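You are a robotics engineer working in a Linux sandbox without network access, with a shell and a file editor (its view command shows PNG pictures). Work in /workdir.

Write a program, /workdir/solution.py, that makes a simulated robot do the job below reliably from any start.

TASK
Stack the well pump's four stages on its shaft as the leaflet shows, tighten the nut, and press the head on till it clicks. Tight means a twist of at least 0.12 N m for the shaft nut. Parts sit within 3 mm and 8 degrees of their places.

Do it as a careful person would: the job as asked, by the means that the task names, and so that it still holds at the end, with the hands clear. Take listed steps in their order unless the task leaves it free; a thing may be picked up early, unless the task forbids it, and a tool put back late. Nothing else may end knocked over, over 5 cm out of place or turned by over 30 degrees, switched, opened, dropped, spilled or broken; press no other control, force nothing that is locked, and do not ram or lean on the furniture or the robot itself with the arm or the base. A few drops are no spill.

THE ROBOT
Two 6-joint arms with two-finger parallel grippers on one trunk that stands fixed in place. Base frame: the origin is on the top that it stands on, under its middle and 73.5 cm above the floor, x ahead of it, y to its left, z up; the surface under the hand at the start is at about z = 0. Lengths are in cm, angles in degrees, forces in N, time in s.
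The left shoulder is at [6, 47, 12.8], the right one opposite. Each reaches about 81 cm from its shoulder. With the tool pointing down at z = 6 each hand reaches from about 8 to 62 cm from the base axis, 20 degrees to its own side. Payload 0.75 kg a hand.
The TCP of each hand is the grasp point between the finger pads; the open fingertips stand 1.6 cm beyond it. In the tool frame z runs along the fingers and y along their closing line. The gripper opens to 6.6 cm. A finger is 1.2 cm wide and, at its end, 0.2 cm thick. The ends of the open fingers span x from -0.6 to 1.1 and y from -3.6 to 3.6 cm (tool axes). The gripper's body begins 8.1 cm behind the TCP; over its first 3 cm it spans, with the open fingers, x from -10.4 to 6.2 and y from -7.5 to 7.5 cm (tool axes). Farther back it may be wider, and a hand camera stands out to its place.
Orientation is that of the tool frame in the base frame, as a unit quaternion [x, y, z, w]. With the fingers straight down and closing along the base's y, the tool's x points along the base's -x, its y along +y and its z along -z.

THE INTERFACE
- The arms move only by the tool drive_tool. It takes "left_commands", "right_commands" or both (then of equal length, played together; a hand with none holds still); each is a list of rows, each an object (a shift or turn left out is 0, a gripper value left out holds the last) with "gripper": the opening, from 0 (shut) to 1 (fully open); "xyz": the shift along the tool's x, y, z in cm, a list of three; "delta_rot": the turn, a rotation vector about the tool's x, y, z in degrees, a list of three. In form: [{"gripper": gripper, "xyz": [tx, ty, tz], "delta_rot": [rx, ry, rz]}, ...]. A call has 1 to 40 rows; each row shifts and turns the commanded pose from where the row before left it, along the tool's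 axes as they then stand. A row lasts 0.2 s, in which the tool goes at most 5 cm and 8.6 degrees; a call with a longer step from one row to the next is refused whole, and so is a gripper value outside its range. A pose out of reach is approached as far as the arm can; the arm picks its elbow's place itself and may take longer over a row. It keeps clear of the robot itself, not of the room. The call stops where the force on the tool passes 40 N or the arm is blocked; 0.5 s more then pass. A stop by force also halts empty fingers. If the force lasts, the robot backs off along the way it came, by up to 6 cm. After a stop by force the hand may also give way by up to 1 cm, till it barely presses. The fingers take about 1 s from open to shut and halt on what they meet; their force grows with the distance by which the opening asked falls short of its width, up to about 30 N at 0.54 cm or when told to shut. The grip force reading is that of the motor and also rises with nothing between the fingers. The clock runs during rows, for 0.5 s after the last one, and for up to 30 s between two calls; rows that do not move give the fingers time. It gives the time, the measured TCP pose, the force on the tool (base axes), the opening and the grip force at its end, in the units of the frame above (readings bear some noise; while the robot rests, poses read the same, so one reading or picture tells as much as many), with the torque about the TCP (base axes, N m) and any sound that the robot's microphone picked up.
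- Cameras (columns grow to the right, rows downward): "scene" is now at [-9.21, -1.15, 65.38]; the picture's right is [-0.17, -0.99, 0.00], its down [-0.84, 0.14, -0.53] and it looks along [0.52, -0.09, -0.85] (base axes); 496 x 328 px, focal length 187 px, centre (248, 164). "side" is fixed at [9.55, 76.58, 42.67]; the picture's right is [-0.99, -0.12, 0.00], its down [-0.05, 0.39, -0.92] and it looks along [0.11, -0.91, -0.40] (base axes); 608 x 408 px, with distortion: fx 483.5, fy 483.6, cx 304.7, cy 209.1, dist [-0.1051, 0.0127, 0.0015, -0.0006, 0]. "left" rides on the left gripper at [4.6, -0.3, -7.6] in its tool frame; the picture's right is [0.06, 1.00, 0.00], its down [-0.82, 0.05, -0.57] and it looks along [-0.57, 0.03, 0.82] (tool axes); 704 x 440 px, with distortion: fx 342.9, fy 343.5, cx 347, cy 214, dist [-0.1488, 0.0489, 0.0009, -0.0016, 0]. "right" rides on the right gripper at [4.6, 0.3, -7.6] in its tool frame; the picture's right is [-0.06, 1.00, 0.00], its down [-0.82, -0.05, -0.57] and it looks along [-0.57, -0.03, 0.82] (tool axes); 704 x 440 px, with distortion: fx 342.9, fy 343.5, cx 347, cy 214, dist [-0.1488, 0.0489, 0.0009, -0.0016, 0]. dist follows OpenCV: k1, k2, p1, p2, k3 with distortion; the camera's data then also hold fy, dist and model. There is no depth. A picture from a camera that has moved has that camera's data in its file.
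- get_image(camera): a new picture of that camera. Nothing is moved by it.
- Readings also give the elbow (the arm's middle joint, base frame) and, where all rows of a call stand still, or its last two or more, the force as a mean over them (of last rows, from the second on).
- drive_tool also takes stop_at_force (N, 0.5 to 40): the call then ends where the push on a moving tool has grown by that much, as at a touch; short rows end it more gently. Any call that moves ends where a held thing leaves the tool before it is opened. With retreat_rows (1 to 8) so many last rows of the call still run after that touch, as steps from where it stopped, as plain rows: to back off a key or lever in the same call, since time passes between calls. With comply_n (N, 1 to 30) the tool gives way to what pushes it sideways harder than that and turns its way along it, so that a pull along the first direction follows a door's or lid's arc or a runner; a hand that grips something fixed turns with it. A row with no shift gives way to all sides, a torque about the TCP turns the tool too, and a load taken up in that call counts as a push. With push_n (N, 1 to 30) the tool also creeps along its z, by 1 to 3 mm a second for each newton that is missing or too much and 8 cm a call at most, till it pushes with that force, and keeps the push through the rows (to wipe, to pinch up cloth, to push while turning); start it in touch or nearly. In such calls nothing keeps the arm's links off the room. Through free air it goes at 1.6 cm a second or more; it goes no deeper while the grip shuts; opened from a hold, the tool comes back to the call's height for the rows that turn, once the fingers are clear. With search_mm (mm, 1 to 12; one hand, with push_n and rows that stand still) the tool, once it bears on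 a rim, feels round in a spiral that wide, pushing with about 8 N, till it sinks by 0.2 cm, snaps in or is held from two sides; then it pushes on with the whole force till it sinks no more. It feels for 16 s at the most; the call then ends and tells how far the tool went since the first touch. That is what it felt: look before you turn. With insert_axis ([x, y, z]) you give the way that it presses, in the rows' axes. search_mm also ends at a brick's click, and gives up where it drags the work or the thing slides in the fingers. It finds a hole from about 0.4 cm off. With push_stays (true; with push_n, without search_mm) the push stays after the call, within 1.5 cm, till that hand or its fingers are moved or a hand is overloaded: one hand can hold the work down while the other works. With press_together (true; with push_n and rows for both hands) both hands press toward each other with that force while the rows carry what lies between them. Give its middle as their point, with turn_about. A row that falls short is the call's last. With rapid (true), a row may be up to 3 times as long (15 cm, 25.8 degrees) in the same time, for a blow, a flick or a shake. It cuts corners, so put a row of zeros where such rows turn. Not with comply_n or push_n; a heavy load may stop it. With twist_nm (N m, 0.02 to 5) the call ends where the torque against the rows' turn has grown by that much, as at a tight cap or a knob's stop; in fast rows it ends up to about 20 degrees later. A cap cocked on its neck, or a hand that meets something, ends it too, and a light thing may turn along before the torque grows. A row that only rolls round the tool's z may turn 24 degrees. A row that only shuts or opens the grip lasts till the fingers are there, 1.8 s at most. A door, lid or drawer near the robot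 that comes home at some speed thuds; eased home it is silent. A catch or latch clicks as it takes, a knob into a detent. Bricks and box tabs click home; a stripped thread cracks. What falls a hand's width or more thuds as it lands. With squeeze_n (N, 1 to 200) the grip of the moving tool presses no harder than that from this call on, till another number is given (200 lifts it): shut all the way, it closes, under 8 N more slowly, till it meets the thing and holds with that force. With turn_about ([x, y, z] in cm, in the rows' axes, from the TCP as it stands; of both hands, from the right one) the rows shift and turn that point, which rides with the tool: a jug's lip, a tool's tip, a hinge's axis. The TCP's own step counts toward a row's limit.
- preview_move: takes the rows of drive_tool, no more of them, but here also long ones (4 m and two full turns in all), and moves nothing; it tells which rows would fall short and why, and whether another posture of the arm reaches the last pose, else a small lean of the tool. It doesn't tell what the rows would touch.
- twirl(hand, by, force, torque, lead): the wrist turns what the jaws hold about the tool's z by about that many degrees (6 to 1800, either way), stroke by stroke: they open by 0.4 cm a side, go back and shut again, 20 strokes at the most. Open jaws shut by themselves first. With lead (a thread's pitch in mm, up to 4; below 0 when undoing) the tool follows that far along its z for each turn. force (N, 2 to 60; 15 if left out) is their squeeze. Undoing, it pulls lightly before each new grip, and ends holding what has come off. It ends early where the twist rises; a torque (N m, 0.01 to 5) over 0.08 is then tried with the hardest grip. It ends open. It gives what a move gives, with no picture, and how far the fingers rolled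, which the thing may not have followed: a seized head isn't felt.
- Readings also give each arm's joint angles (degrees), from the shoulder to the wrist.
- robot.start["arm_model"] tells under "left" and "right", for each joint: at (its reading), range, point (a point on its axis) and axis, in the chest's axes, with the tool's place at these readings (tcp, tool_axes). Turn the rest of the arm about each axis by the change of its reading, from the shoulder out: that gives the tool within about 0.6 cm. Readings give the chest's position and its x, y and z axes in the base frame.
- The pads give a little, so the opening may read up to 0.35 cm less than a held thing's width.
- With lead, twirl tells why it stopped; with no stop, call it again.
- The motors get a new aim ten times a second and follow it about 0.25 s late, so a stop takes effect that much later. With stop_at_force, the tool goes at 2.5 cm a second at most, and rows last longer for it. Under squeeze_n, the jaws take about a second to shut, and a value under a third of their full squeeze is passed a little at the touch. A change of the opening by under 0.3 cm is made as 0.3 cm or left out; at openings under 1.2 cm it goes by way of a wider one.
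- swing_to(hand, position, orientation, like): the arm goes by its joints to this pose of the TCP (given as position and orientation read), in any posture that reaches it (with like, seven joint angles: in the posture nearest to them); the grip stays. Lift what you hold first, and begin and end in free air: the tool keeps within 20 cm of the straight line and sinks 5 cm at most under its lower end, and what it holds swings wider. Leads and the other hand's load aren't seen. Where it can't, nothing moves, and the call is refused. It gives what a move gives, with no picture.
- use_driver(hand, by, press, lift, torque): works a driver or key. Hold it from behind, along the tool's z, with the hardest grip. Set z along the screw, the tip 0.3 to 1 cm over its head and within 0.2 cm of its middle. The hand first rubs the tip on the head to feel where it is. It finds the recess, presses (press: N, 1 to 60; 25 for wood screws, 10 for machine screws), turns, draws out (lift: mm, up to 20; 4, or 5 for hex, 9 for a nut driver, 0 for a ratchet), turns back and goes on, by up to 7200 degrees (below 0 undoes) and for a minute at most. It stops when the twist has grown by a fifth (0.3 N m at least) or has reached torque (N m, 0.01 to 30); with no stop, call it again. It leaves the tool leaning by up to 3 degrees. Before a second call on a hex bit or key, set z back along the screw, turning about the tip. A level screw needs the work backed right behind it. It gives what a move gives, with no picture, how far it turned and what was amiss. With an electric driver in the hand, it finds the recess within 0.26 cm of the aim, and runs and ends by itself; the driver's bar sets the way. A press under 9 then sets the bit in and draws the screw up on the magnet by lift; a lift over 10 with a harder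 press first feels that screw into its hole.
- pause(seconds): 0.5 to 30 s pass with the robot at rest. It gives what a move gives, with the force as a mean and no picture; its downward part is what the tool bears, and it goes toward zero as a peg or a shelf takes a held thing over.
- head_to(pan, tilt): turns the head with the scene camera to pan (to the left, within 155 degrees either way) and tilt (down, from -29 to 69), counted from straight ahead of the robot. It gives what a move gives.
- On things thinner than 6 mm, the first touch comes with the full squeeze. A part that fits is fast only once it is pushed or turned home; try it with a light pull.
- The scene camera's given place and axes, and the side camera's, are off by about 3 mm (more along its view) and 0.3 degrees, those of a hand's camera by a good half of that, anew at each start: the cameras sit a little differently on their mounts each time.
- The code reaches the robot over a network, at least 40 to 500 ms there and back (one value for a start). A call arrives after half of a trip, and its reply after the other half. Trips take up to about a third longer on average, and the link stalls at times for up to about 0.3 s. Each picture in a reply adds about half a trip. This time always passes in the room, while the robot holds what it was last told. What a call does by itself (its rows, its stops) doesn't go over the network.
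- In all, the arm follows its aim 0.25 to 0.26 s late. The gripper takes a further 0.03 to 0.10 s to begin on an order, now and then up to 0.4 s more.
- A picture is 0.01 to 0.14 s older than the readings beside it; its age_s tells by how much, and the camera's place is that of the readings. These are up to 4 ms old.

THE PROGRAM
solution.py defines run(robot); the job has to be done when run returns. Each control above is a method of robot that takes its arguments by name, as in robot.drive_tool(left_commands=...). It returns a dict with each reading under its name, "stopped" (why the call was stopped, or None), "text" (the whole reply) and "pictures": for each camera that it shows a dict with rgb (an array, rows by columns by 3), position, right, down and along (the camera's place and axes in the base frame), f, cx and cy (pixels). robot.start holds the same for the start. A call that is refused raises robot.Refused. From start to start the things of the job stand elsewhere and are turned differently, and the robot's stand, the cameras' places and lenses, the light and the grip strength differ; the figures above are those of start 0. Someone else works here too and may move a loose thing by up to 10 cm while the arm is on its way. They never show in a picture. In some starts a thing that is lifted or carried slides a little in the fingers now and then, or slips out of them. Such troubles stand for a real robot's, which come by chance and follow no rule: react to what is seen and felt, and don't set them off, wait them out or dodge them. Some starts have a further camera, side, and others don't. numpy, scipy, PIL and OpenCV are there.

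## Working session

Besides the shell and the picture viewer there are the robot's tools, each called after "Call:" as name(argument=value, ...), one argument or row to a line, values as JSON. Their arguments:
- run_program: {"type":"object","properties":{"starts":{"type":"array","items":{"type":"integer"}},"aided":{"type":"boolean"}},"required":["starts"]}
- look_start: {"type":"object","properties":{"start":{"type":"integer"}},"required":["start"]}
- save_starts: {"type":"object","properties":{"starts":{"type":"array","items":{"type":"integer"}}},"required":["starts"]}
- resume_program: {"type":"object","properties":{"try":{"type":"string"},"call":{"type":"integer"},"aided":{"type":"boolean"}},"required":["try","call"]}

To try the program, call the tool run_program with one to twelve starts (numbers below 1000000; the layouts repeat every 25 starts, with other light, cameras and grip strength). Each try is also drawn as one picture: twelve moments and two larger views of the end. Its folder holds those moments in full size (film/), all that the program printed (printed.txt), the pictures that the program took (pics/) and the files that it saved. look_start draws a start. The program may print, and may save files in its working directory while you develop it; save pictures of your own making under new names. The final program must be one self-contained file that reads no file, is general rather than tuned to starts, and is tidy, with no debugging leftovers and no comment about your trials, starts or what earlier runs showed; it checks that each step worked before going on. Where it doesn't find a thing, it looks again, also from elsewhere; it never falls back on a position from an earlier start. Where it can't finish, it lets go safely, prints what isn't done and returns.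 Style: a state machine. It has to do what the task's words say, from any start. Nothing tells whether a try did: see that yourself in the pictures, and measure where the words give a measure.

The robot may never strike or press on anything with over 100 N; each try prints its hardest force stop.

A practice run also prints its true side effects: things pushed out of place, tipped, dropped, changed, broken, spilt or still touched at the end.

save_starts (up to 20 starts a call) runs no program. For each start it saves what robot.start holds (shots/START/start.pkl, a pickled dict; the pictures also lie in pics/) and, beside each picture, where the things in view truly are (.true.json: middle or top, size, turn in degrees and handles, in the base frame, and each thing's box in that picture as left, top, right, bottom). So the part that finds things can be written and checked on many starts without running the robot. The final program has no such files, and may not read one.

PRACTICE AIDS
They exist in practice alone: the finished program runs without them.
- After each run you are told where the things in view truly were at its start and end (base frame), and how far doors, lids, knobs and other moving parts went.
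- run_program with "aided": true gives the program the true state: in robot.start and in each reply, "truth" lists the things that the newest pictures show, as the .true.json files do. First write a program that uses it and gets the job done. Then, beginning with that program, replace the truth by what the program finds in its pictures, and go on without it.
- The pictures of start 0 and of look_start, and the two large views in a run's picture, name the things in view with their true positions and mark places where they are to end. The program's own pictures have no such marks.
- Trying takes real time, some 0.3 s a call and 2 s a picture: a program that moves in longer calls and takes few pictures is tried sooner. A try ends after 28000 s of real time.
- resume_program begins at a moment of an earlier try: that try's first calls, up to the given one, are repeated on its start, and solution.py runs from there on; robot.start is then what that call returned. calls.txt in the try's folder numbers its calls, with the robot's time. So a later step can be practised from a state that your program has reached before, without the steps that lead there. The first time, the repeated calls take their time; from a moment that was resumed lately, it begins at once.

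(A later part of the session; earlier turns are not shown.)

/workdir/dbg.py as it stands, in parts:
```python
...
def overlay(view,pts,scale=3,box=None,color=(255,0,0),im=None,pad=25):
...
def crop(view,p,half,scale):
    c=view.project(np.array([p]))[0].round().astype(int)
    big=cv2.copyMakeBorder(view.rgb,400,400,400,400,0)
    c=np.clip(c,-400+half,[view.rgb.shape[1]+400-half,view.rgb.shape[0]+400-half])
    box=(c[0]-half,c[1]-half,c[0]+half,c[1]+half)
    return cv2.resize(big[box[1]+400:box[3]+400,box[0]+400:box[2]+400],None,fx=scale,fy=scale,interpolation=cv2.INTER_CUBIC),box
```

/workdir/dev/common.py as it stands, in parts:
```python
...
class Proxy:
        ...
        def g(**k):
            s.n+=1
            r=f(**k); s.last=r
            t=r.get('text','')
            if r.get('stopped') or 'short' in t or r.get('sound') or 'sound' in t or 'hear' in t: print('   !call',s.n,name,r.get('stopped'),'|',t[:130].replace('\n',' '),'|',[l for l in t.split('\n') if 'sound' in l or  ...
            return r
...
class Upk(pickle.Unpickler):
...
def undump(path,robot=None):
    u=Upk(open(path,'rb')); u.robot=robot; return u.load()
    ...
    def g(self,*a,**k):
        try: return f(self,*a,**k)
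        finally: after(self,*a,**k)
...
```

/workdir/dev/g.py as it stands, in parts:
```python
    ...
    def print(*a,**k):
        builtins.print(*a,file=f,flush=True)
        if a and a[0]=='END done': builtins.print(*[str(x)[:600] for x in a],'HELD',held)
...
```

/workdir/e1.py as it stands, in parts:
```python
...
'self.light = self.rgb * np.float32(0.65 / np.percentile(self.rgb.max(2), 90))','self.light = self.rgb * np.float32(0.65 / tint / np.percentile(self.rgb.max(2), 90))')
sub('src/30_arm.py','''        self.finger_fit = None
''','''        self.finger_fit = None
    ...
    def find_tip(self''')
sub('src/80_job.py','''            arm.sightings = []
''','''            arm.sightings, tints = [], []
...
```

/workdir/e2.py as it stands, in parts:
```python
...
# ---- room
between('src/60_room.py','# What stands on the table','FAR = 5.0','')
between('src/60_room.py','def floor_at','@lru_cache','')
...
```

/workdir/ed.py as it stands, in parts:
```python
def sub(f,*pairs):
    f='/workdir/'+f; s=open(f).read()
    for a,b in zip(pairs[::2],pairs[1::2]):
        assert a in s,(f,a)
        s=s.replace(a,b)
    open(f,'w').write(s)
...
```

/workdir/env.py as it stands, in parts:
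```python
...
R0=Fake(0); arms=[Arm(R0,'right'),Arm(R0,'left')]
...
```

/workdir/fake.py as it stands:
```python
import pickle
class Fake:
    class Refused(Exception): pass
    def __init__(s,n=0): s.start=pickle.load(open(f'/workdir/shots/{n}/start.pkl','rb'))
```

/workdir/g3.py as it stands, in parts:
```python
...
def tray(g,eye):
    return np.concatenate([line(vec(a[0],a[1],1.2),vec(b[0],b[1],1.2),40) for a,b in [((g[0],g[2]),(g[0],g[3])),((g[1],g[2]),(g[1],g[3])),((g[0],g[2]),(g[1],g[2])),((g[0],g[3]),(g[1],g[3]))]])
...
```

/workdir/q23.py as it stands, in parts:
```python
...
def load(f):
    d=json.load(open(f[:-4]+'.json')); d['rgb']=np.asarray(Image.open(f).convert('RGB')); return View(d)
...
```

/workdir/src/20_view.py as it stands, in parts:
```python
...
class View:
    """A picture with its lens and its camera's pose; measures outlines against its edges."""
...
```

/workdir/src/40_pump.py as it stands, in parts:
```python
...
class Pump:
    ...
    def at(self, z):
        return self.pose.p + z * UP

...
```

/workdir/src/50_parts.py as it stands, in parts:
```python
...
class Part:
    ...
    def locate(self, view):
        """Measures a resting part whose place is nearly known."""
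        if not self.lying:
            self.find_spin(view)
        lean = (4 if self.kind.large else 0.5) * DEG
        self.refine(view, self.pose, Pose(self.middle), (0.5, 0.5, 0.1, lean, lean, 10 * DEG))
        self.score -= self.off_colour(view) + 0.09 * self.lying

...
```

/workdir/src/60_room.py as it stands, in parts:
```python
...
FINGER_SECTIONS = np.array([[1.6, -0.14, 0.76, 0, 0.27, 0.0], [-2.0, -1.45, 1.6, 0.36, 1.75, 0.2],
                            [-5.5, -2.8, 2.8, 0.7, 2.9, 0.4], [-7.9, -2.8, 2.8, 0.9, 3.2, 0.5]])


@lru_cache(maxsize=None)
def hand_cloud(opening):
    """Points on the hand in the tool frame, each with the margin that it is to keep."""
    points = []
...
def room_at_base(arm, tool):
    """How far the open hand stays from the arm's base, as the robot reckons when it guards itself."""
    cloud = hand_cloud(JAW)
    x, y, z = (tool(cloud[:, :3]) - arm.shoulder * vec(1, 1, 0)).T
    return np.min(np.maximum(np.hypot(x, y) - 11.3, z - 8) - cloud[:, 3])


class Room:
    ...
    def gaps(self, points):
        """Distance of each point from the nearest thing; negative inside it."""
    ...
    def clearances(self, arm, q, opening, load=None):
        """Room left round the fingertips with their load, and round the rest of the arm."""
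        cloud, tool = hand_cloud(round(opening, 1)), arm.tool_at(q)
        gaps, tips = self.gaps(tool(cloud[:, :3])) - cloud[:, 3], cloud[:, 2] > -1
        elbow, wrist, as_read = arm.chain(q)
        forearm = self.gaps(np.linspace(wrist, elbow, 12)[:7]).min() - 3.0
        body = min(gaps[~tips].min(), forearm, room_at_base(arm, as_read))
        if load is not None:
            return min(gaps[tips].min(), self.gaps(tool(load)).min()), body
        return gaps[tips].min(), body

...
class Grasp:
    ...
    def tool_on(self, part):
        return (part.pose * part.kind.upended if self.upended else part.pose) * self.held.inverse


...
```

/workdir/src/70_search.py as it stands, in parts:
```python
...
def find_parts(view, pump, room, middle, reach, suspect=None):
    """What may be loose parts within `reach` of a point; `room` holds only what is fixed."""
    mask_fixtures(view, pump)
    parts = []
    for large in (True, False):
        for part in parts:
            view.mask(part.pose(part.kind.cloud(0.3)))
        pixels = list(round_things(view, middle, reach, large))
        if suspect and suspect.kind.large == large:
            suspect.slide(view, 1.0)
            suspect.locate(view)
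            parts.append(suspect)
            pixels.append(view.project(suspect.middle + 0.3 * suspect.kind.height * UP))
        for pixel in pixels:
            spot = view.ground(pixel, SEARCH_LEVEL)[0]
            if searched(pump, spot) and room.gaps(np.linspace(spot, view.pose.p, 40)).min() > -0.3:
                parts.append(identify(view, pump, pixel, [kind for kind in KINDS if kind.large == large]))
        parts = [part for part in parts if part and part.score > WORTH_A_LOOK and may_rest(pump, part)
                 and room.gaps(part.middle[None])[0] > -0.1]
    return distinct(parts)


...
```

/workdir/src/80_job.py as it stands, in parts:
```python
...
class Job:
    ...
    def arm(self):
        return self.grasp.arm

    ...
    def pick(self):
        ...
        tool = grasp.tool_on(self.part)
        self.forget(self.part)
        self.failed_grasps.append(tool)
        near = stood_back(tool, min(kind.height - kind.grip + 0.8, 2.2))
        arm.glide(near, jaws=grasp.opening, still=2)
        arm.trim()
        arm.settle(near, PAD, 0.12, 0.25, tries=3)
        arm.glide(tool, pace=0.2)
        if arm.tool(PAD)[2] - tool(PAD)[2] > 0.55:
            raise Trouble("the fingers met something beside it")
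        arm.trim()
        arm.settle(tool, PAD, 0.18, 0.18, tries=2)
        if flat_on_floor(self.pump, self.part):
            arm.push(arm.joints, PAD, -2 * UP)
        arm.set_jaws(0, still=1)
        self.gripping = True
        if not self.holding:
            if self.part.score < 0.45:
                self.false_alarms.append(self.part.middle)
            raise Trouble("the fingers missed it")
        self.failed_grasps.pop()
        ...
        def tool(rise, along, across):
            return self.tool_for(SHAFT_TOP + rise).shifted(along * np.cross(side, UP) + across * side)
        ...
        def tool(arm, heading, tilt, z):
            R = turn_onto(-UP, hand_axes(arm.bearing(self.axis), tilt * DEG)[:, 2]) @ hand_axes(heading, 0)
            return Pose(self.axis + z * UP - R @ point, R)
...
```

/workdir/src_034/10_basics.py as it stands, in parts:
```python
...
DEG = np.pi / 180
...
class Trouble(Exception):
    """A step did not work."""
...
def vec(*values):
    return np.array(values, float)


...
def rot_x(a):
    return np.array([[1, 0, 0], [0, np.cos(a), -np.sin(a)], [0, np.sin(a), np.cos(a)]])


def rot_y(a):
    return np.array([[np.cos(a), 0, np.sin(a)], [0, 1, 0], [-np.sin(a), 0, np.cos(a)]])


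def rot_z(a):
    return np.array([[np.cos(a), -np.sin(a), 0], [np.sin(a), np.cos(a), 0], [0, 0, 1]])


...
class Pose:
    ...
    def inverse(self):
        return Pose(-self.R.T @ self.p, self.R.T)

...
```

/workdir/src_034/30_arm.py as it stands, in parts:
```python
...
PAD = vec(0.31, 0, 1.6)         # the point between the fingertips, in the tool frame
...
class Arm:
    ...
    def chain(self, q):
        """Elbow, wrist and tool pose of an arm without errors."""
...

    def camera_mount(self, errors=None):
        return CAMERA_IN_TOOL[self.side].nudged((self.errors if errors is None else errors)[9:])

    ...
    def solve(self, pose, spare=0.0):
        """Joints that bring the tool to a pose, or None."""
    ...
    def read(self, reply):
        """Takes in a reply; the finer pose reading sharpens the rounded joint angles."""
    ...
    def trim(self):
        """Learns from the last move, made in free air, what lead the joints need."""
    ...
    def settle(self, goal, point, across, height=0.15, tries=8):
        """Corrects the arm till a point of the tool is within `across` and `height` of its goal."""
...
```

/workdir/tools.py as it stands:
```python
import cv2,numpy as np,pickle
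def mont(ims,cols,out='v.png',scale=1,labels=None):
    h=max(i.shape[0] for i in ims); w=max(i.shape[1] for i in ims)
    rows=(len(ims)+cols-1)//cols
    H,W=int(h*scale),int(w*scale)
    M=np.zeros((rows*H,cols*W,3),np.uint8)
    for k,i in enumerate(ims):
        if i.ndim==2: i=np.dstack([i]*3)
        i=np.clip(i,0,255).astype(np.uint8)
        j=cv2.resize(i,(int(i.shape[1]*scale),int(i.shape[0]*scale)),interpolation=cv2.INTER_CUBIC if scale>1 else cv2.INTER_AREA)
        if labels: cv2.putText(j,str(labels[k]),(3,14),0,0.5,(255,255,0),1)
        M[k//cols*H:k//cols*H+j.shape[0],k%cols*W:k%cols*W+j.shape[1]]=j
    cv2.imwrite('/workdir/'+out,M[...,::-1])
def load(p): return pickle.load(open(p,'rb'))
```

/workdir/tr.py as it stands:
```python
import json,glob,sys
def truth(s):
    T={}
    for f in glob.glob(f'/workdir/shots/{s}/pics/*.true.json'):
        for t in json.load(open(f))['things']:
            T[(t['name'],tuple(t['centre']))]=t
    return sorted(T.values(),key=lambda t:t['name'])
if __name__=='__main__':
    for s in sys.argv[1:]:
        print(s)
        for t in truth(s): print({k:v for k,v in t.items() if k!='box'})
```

```bash
cd /workdir; cat > q51.py <<'E'
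exec(open('/workdir/env.py').read())
import json
job,name,n=undump('runs/035_start459/ck_0040_pick_1.pkl',R0); g=job.grasp; tool=g.tool_on(job.part); a=g.arm
q=a.solve(tool)+DEG*vec(.21,-.28,-.08,.18,.05,.1); qq=q+a.errors[:6]
elbow,wrist,T=a.chain(qq); sh=a.errors[6:9]
fore=rot_z(qq[0])@rot_y(qq[1]+qq[2]-np.pi/2)@rot_x(qq[3]); W=Pose(wrist+sh,fore); W2=Pose(wrist+sh,fore@rot_y(qq[4]))
tip=job.pump.at(18.2); print('RES errors',(a.errors[:6]/DEG).round(1),sh.round(2))
print('RES tip in forearm',W.inverse(tip).round(2),'in wrist',W2.inverse(tip).round(2),'uncorrected wrist',(a.chain(q)[1]-W.p).round(2))
ims=[]
for cam in('side','scene'):
    f=sorted(glob.glob(f'runs/036_start459/pics/*{cam}.json'))[-1]; d=json.load(open(f)); d=d.get('camera',d); d['rgb']=cv2.imread(f[:-4]+'png')[...,::-1].copy(); v=View(d)
    off=Pose(vec(35.2,-10,0))*job.pump.tray.inverse; sc=8 if cam=='scene' else 5
    im,box=crop(v,off(W.p)+fore[:,0]*-4,50 if cam=='scene' else 80,sc)
    box3=lambda lo,hi:np.concatenate([np.linspace(np.where(m,lo,hi),np.where(np.logical_xor(m,e),lo,hi),12) for m in np.ndindex(2,2,2) for e in np.eye(3)])
    overlay(v,off(W(box3(vec(-9,-4.5,-2.2),vec(1.8,4.5,2.2)))),sc,box,im=im)
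    overlay(v,off(np.r_[np.linspace(elbow+sh,wrist+sh,30),np.linspace(wrist+sh,T.p+sh,20),[tip]]),sc,box,color=(0,255,0),im=im)
    ims.append(cv2.resize((255*(im/255.)**0.6).astype(np.uint8),(800,800)))
cv2.imwrite('v.png',np.hstack(ims)[...,::-1])
E
OMP_NUM_THREADS=1 python3 q51.py 2>&1 | grep -E "RES|Error|line"
```

```text
RES errors [ 0.3  0.1 -0.3  0.  -0.4  0.5] [ 0.07 -0.15 -0.13]
RES tip in forearm [-7.79  3.73 -2.05] in wrist [-2.61  3.73 -7.62] uncorrected wrist [ 0.08 -0.07  0.08]
```

View /workdir/v.png

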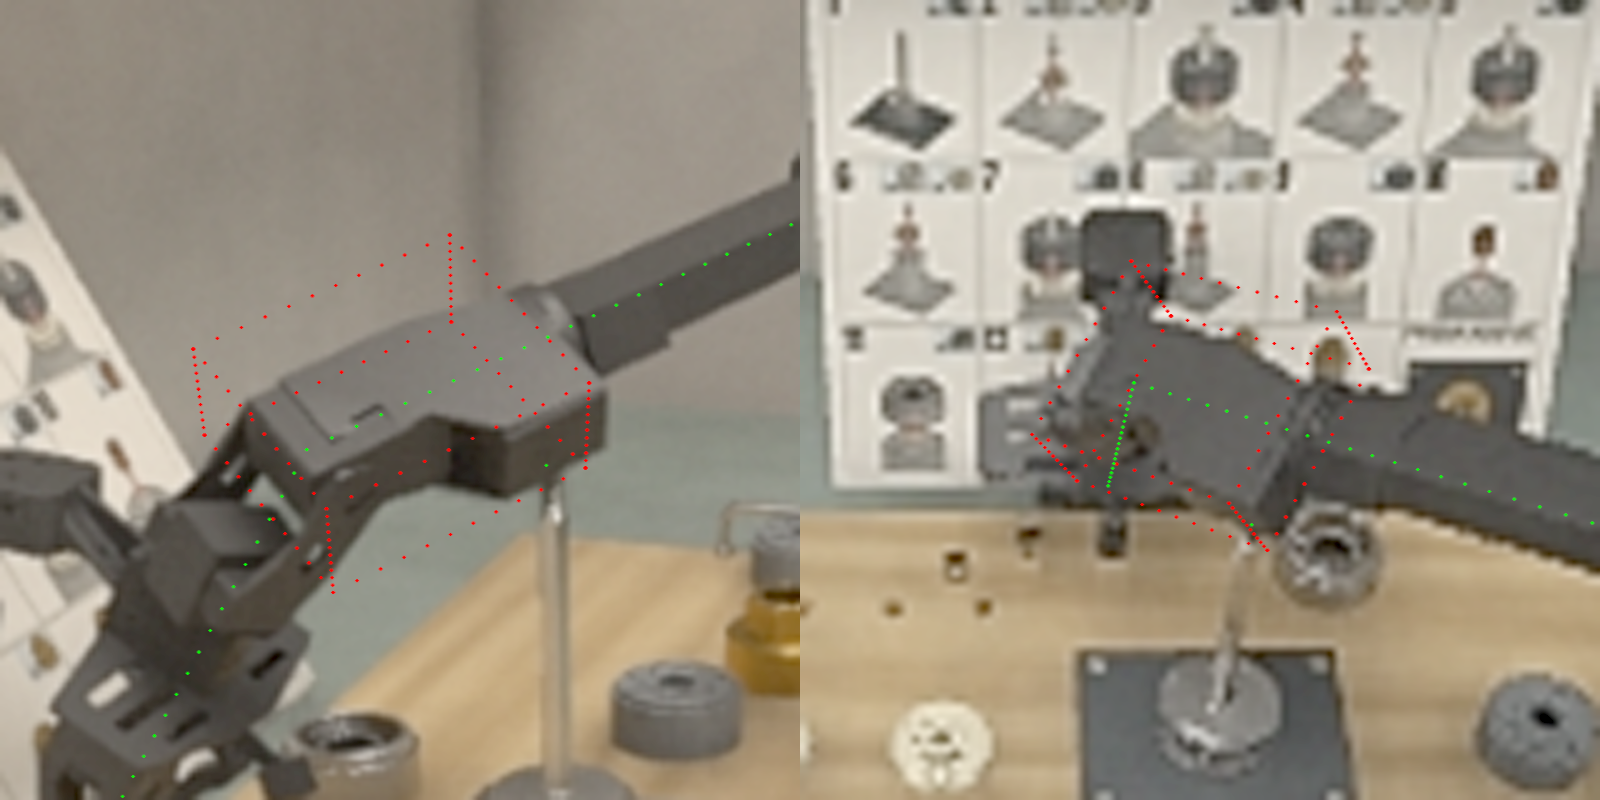

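```bash
cd /workdir; python3 - <<'E'
from ed import *
sub('src/30_arm.py','''    def camera_mount(self, errors=None):''','''    def forearm_at(self, q):
        """The frame of the forearm's outer end: at the wrist, with x along the forearm."""
        q = q + self.errors[:6]
        return Pose(self.chain(q)[1] + self.errors[6:9], rot_z(q[0]) @ rot_y(q[1] + q[2] - np.pi / 2) @ rot_x(q[3]))

    def camera_mount(self, errors=None):''')
sub('src/60_room.py','''        elbow, wrist, as_read = arm.chain(q)
        forearm = self.gaps(np.linspace(wrist, elbow, 12)[:7]).min() - 3.0
        body = min(gaps[~tips].min(), forearm, room_at_base(arm, as_read))
''','''        forearm = self.gaps(arm.forearm_at(q)(FOREARM_CLOUD[:, :3])) - FOREARM_CLOUD[:, 3]
        body = min(gaps[~tips].min(), forearm.min(), room_at_base(arm, arm.chain(q)[2]))
''','''                            [-5.5, -2.8, 2.8, 0.7, 2.9, 0.4], [-7.9, -2.8, 2.8, 0.9, 3.2, 0.5]])
''','''                            [-5.5, -2.8, 2.8, 0.7, 2.9, 0.4], [-7.9, -2.8, 2.8, 0.9, 3.2, 0.5]])
# Points along the forearm and on the wrist motor's housing, in the forearm's frame, with their margins.
FOREARM_CLOUD = np.array([(x, 0, 0, 3.0) for x in np.linspace(-17, 0, 8)]
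                         + [(x, y * np.interp(x, (-5, 1.5), (5.4, 2.8)), z, 0.7)
                            for x in np.linspace(-10, 1.5, 9) for y in np.linspace(-1, 1, 9) for z in (-2.1, 2.1)])
''')
E
grep -n "^def plausibility" -A4 src/70_search.py; export OMP_NUM_THREADS=1; (python3 dry.py 0 1 2 3 4 5 6 7 8 9 10 11 12 > d1.txt 2>&1 &  python3 dry.py 13 14 15 16 17 18 19 20 21 22 23 24 > d2.txt 2>&1; wait); cat d1.txt d2.txt | cut -c1-260
```

```text
71:def plausibility(part):
72-    """Its score, less an allowance for the washer, whose plain outline fits the top of any small part."""
73-    return part.score - 0.17 * (part.kind is WASHER)
74-
75-
0 -10 survey26(17/17)[] ir36 sr32 dl36 ir32 sr10 dr16 ir16 sl36 dr10 ir32 sl36 dr-0 br36 sr16 wl22 nr16 Tr0 hr16 sim 773 calls 381 pics 93 cpu 40
1 -10 survey25(17/17)[] ir36 sr32 dl36 ir32 sl36 dr28 ir16 sl36 dr16 ir32 sl40 dr16 bl36 sr16 wl22 nr16 Tr0 hr16 sim 794 calls 384 pics 92 cpu 52
[53.5 -3.3  0.8]
2 -10 survey26(17/17)[] ir36 sr32 dl40 ir32 sr10 dr22 ir16 sl36 dr16 ir32 sl-45 dr10 bl36 sr16 wl22 nr16 Tr0 hr16 sim 802 calls 385 pics 93 cpu 45
3 -10 survey25(17/17)[] ir36 sr32 dr32 ir32 sr16 dr28 ir16 sl36 dr16 ir32 sl-66 dr16 bl36 sr16 wl22 nr16 Tr0 hr16 sim 764 calls 380 pics 92 cpu 27
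<string>:68: RuntimeWarning: invalid value encountered in arccos
4 0 survey25(17/17)[] ir36 sl36 dr36 il22 sl22 dr28 il22 sl22 dr22 il22 sl22 dr22 bl22 sr22 wl10 nr22 Tr8 hr28 sim 804 calls 384 pics 92 cpu 27
5 -10 survey28(17/17)[] ir36 sr32 dr36 ir32 sr16 dr22 ir16 sr32 dr10 ir32 sl36 dr-0 br40 sr16 wl22 nr16 Tr0 hr16 sim 750 calls 379 pics 95 cpu 33
6 5 survey28(17/17)[] ir36 sl32 dl36 il22 sl16 dl28 il16 sl16 dr28 il16 sl28 dr28 bl-20 sr32 wl-0 nl16 Tl0 hr32 sim 796 calls 385 pics 95 cpu 46
7 -10 survey25(17/17)[] ir36 sr32 dl40 ir32 sr32 dr22 ir16 sr32 dr16 ir32 sl36 dr16 bl36 sr16 wl22 nr52 Tr0 hr16 sim 777 calls 380 pics 92 cpu 36
8 0 survey23(17/17)[] ir36 sl32 dr36 il22 sr22 dr28 il22 sl22 dr22 il22 sl28 dr22 bl16 sr22 wl10 nr22 Tr8 hr28 sim 791 calls 382 pics 90 cpu 32
9 -10 survey25(17/17)[] ir36 sr32 dl40 ir32 sr22 dr28 ir16 sl36 dr16 ir32 sr-66 dr10 bl36 sr16 wl22 nr16 Tr0 hr16 sim 782 calls 382 pics 92 cpu 38
10 0 survey17(17/17)[] ir36 sl32 dl36 il22 sl22 dl28 il22 sl22 dr22 il22 sl28 dr22 bl22 sr22 wl10 nr22 Tr8 hr28 sim 753 calls 372 pics 84 cpu 32
11 0 survey23(17/17)[] ir36 sl32 dl36 il22 sl22 dr28 il22 sl22 dr22 il22 sl22 dr22 bl16 sr22 wl10 nr22 Tr8 hr28 sim 782 calls 380 pics 90 cpu 40
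12 0 survey43(16/16)[] ir36 sl32 dl36 il22 sl22 dr28 il22 sl22 dr22 il22 sl22 dr16 bl22 sr22 was:none nr22 Tr8 hr22 sim 807 calls 388 pics 107 cpu 30
<string>:68: RuntimeWarning: invalid value encountered in arccos
13 0 survey25(17/17)[] ir36 sl36 dl36 il22 sl22 dl28 il22 sl22 dr22 il22 sl22 dr22 bl22 sr22 wl10 nr22 Tr8 hr28 sim 774 calls 380 pics 92 cpu 39
14 -15 survey25(17/17)[] ir36 sr32 dr36 ir32 sr16 dr22 ir16 sr48 dr16 ir16 sl-59 dr32 bl59 sr16 wl36 nr16 Tr0 hr16 sim 771 calls 378 pics 92 cpu 46
15 0 survey25(17/17)[] ir36 sr32 dr36 il22 sl22 dl28 il22 sl22 dr22 il22 sl22 dr22 bl22 sr28 wl10 nr22 Tr8 hr28 sim 798 calls 382 pics 92 cpu 42
16 -5 survey24(17/17)[] ir36 sl36 dl36 ir32 sr16 dr22 il28 sl28 dr16 il28 sr28 dr16 bl28 sr16 wl16 nr16 Tr0 hr22 sim 778 calls 381 pics 91 cpu 30
17 -10 survey24(17/17)[] ir36 sr32 dl40 ir32 sr32 dr22 ir16 sl36 dr16 ir32 sl36 dr16 bl36 sr16 wl22 nr16 Tr0 hr16 sim 770 calls 381 pics 91 cpu 27
18 0 survey24(17/17)[] ir36 sr36 dl36 il22 sr22 dr28 il22 sl22 dr22 il22 sl22 dr22 bl22 sr22 wl10 nr22 Tr8 hr28 sim 783 calls 381 pics 91 cpu 33
19 5 survey23(17/17)[] ir36 sl36 dl36 il22 sl16 dl16 il16 sl16 dl16 il16 sr28 dr28 bl10 sr28 wl-0 nl16 Tl0 hr32 sim 753 calls 376 pics 90 cpu 41
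20 -10 survey24(17/17)[] ir36 sr32 dl36 ir32 sr28 dr22 ir16 sr32 dr16 ir32 sl36 dr10 bl36 sr16 wl22 nr16 Tr0 hr16 sim 761 calls 379 pics 91 cpu 33
21 -10 survey44(16/17)[('head', array([ 47.2, -48. ,   3.2]))] ir36 sr32 dl36 ir32 sr16 dr22 ir16 sr22 dr16 ir32 sr36 dr10 br36 sr16 wl22 nr22 Tr0 hea:none sim 782 calls 382 pics 108 cpu 50
22 -15 survey27(17/17)[] ir36 sr32 dr36 ir32 sr16 dr22 ir16 sr16 dr16 ir16 sr44 dr40 br28 sr16 wl36 nr10 Tr0 hr16 sim 751 calls 378 pics 94 cpu 39
23 -10 survey27(17/17)[] ir36 sr32 dr36 ir32 sr16 dr22 ir16 sl36 dr16 ir32 sr-66 dr16 bl36 sr16 wl22 nr59 Tr0 hr16 sim 769 calls 380 pics 94 cpu 32
24 -10 survey27(17/17)[] ir36 sr32 dr32 ir32 sr22 dr22 ir16 sr22 dr16 ir32 sl36 dr16 bl36 sr16 wl22 nr16 Tr0 hr16 sim 757 calls 380 pics 94 cpu 37
```

```bash
cd /workdir; python3 - <<'E'
from ed import *
sub('src/80_job.py','''        if arm.tool(PAD)[2] - tool(PAD)[2] > 0.55:
            raise Trouble("the fingers met something beside it")
        arm.trim()
        arm.settle(tool, PAD, 0.18, 0.18, tries=2)
''','''        if arm.tool(PAD)[2] - tool(PAD)[2] < 0.55:
            arm.trim()
            arm.settle(tool, PAD, 0.18, 0.18, tries=2)
        if arm.tool(PAD)[2] - tool(PAD)[2] > (0.28 if self.part.lying else 0.55):
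            raise Trouble("the fingers met something beside it")
''')
sub('src/70_search.py','''            suspect.locate(view)
''','''            suspect.locate(view)
            suspect.score += 0.05 * suspect.examined
''')
E
cp -r src src_037; ./build.sh dev/common.py dev/f.py
```

```text
2092 solution.py
```

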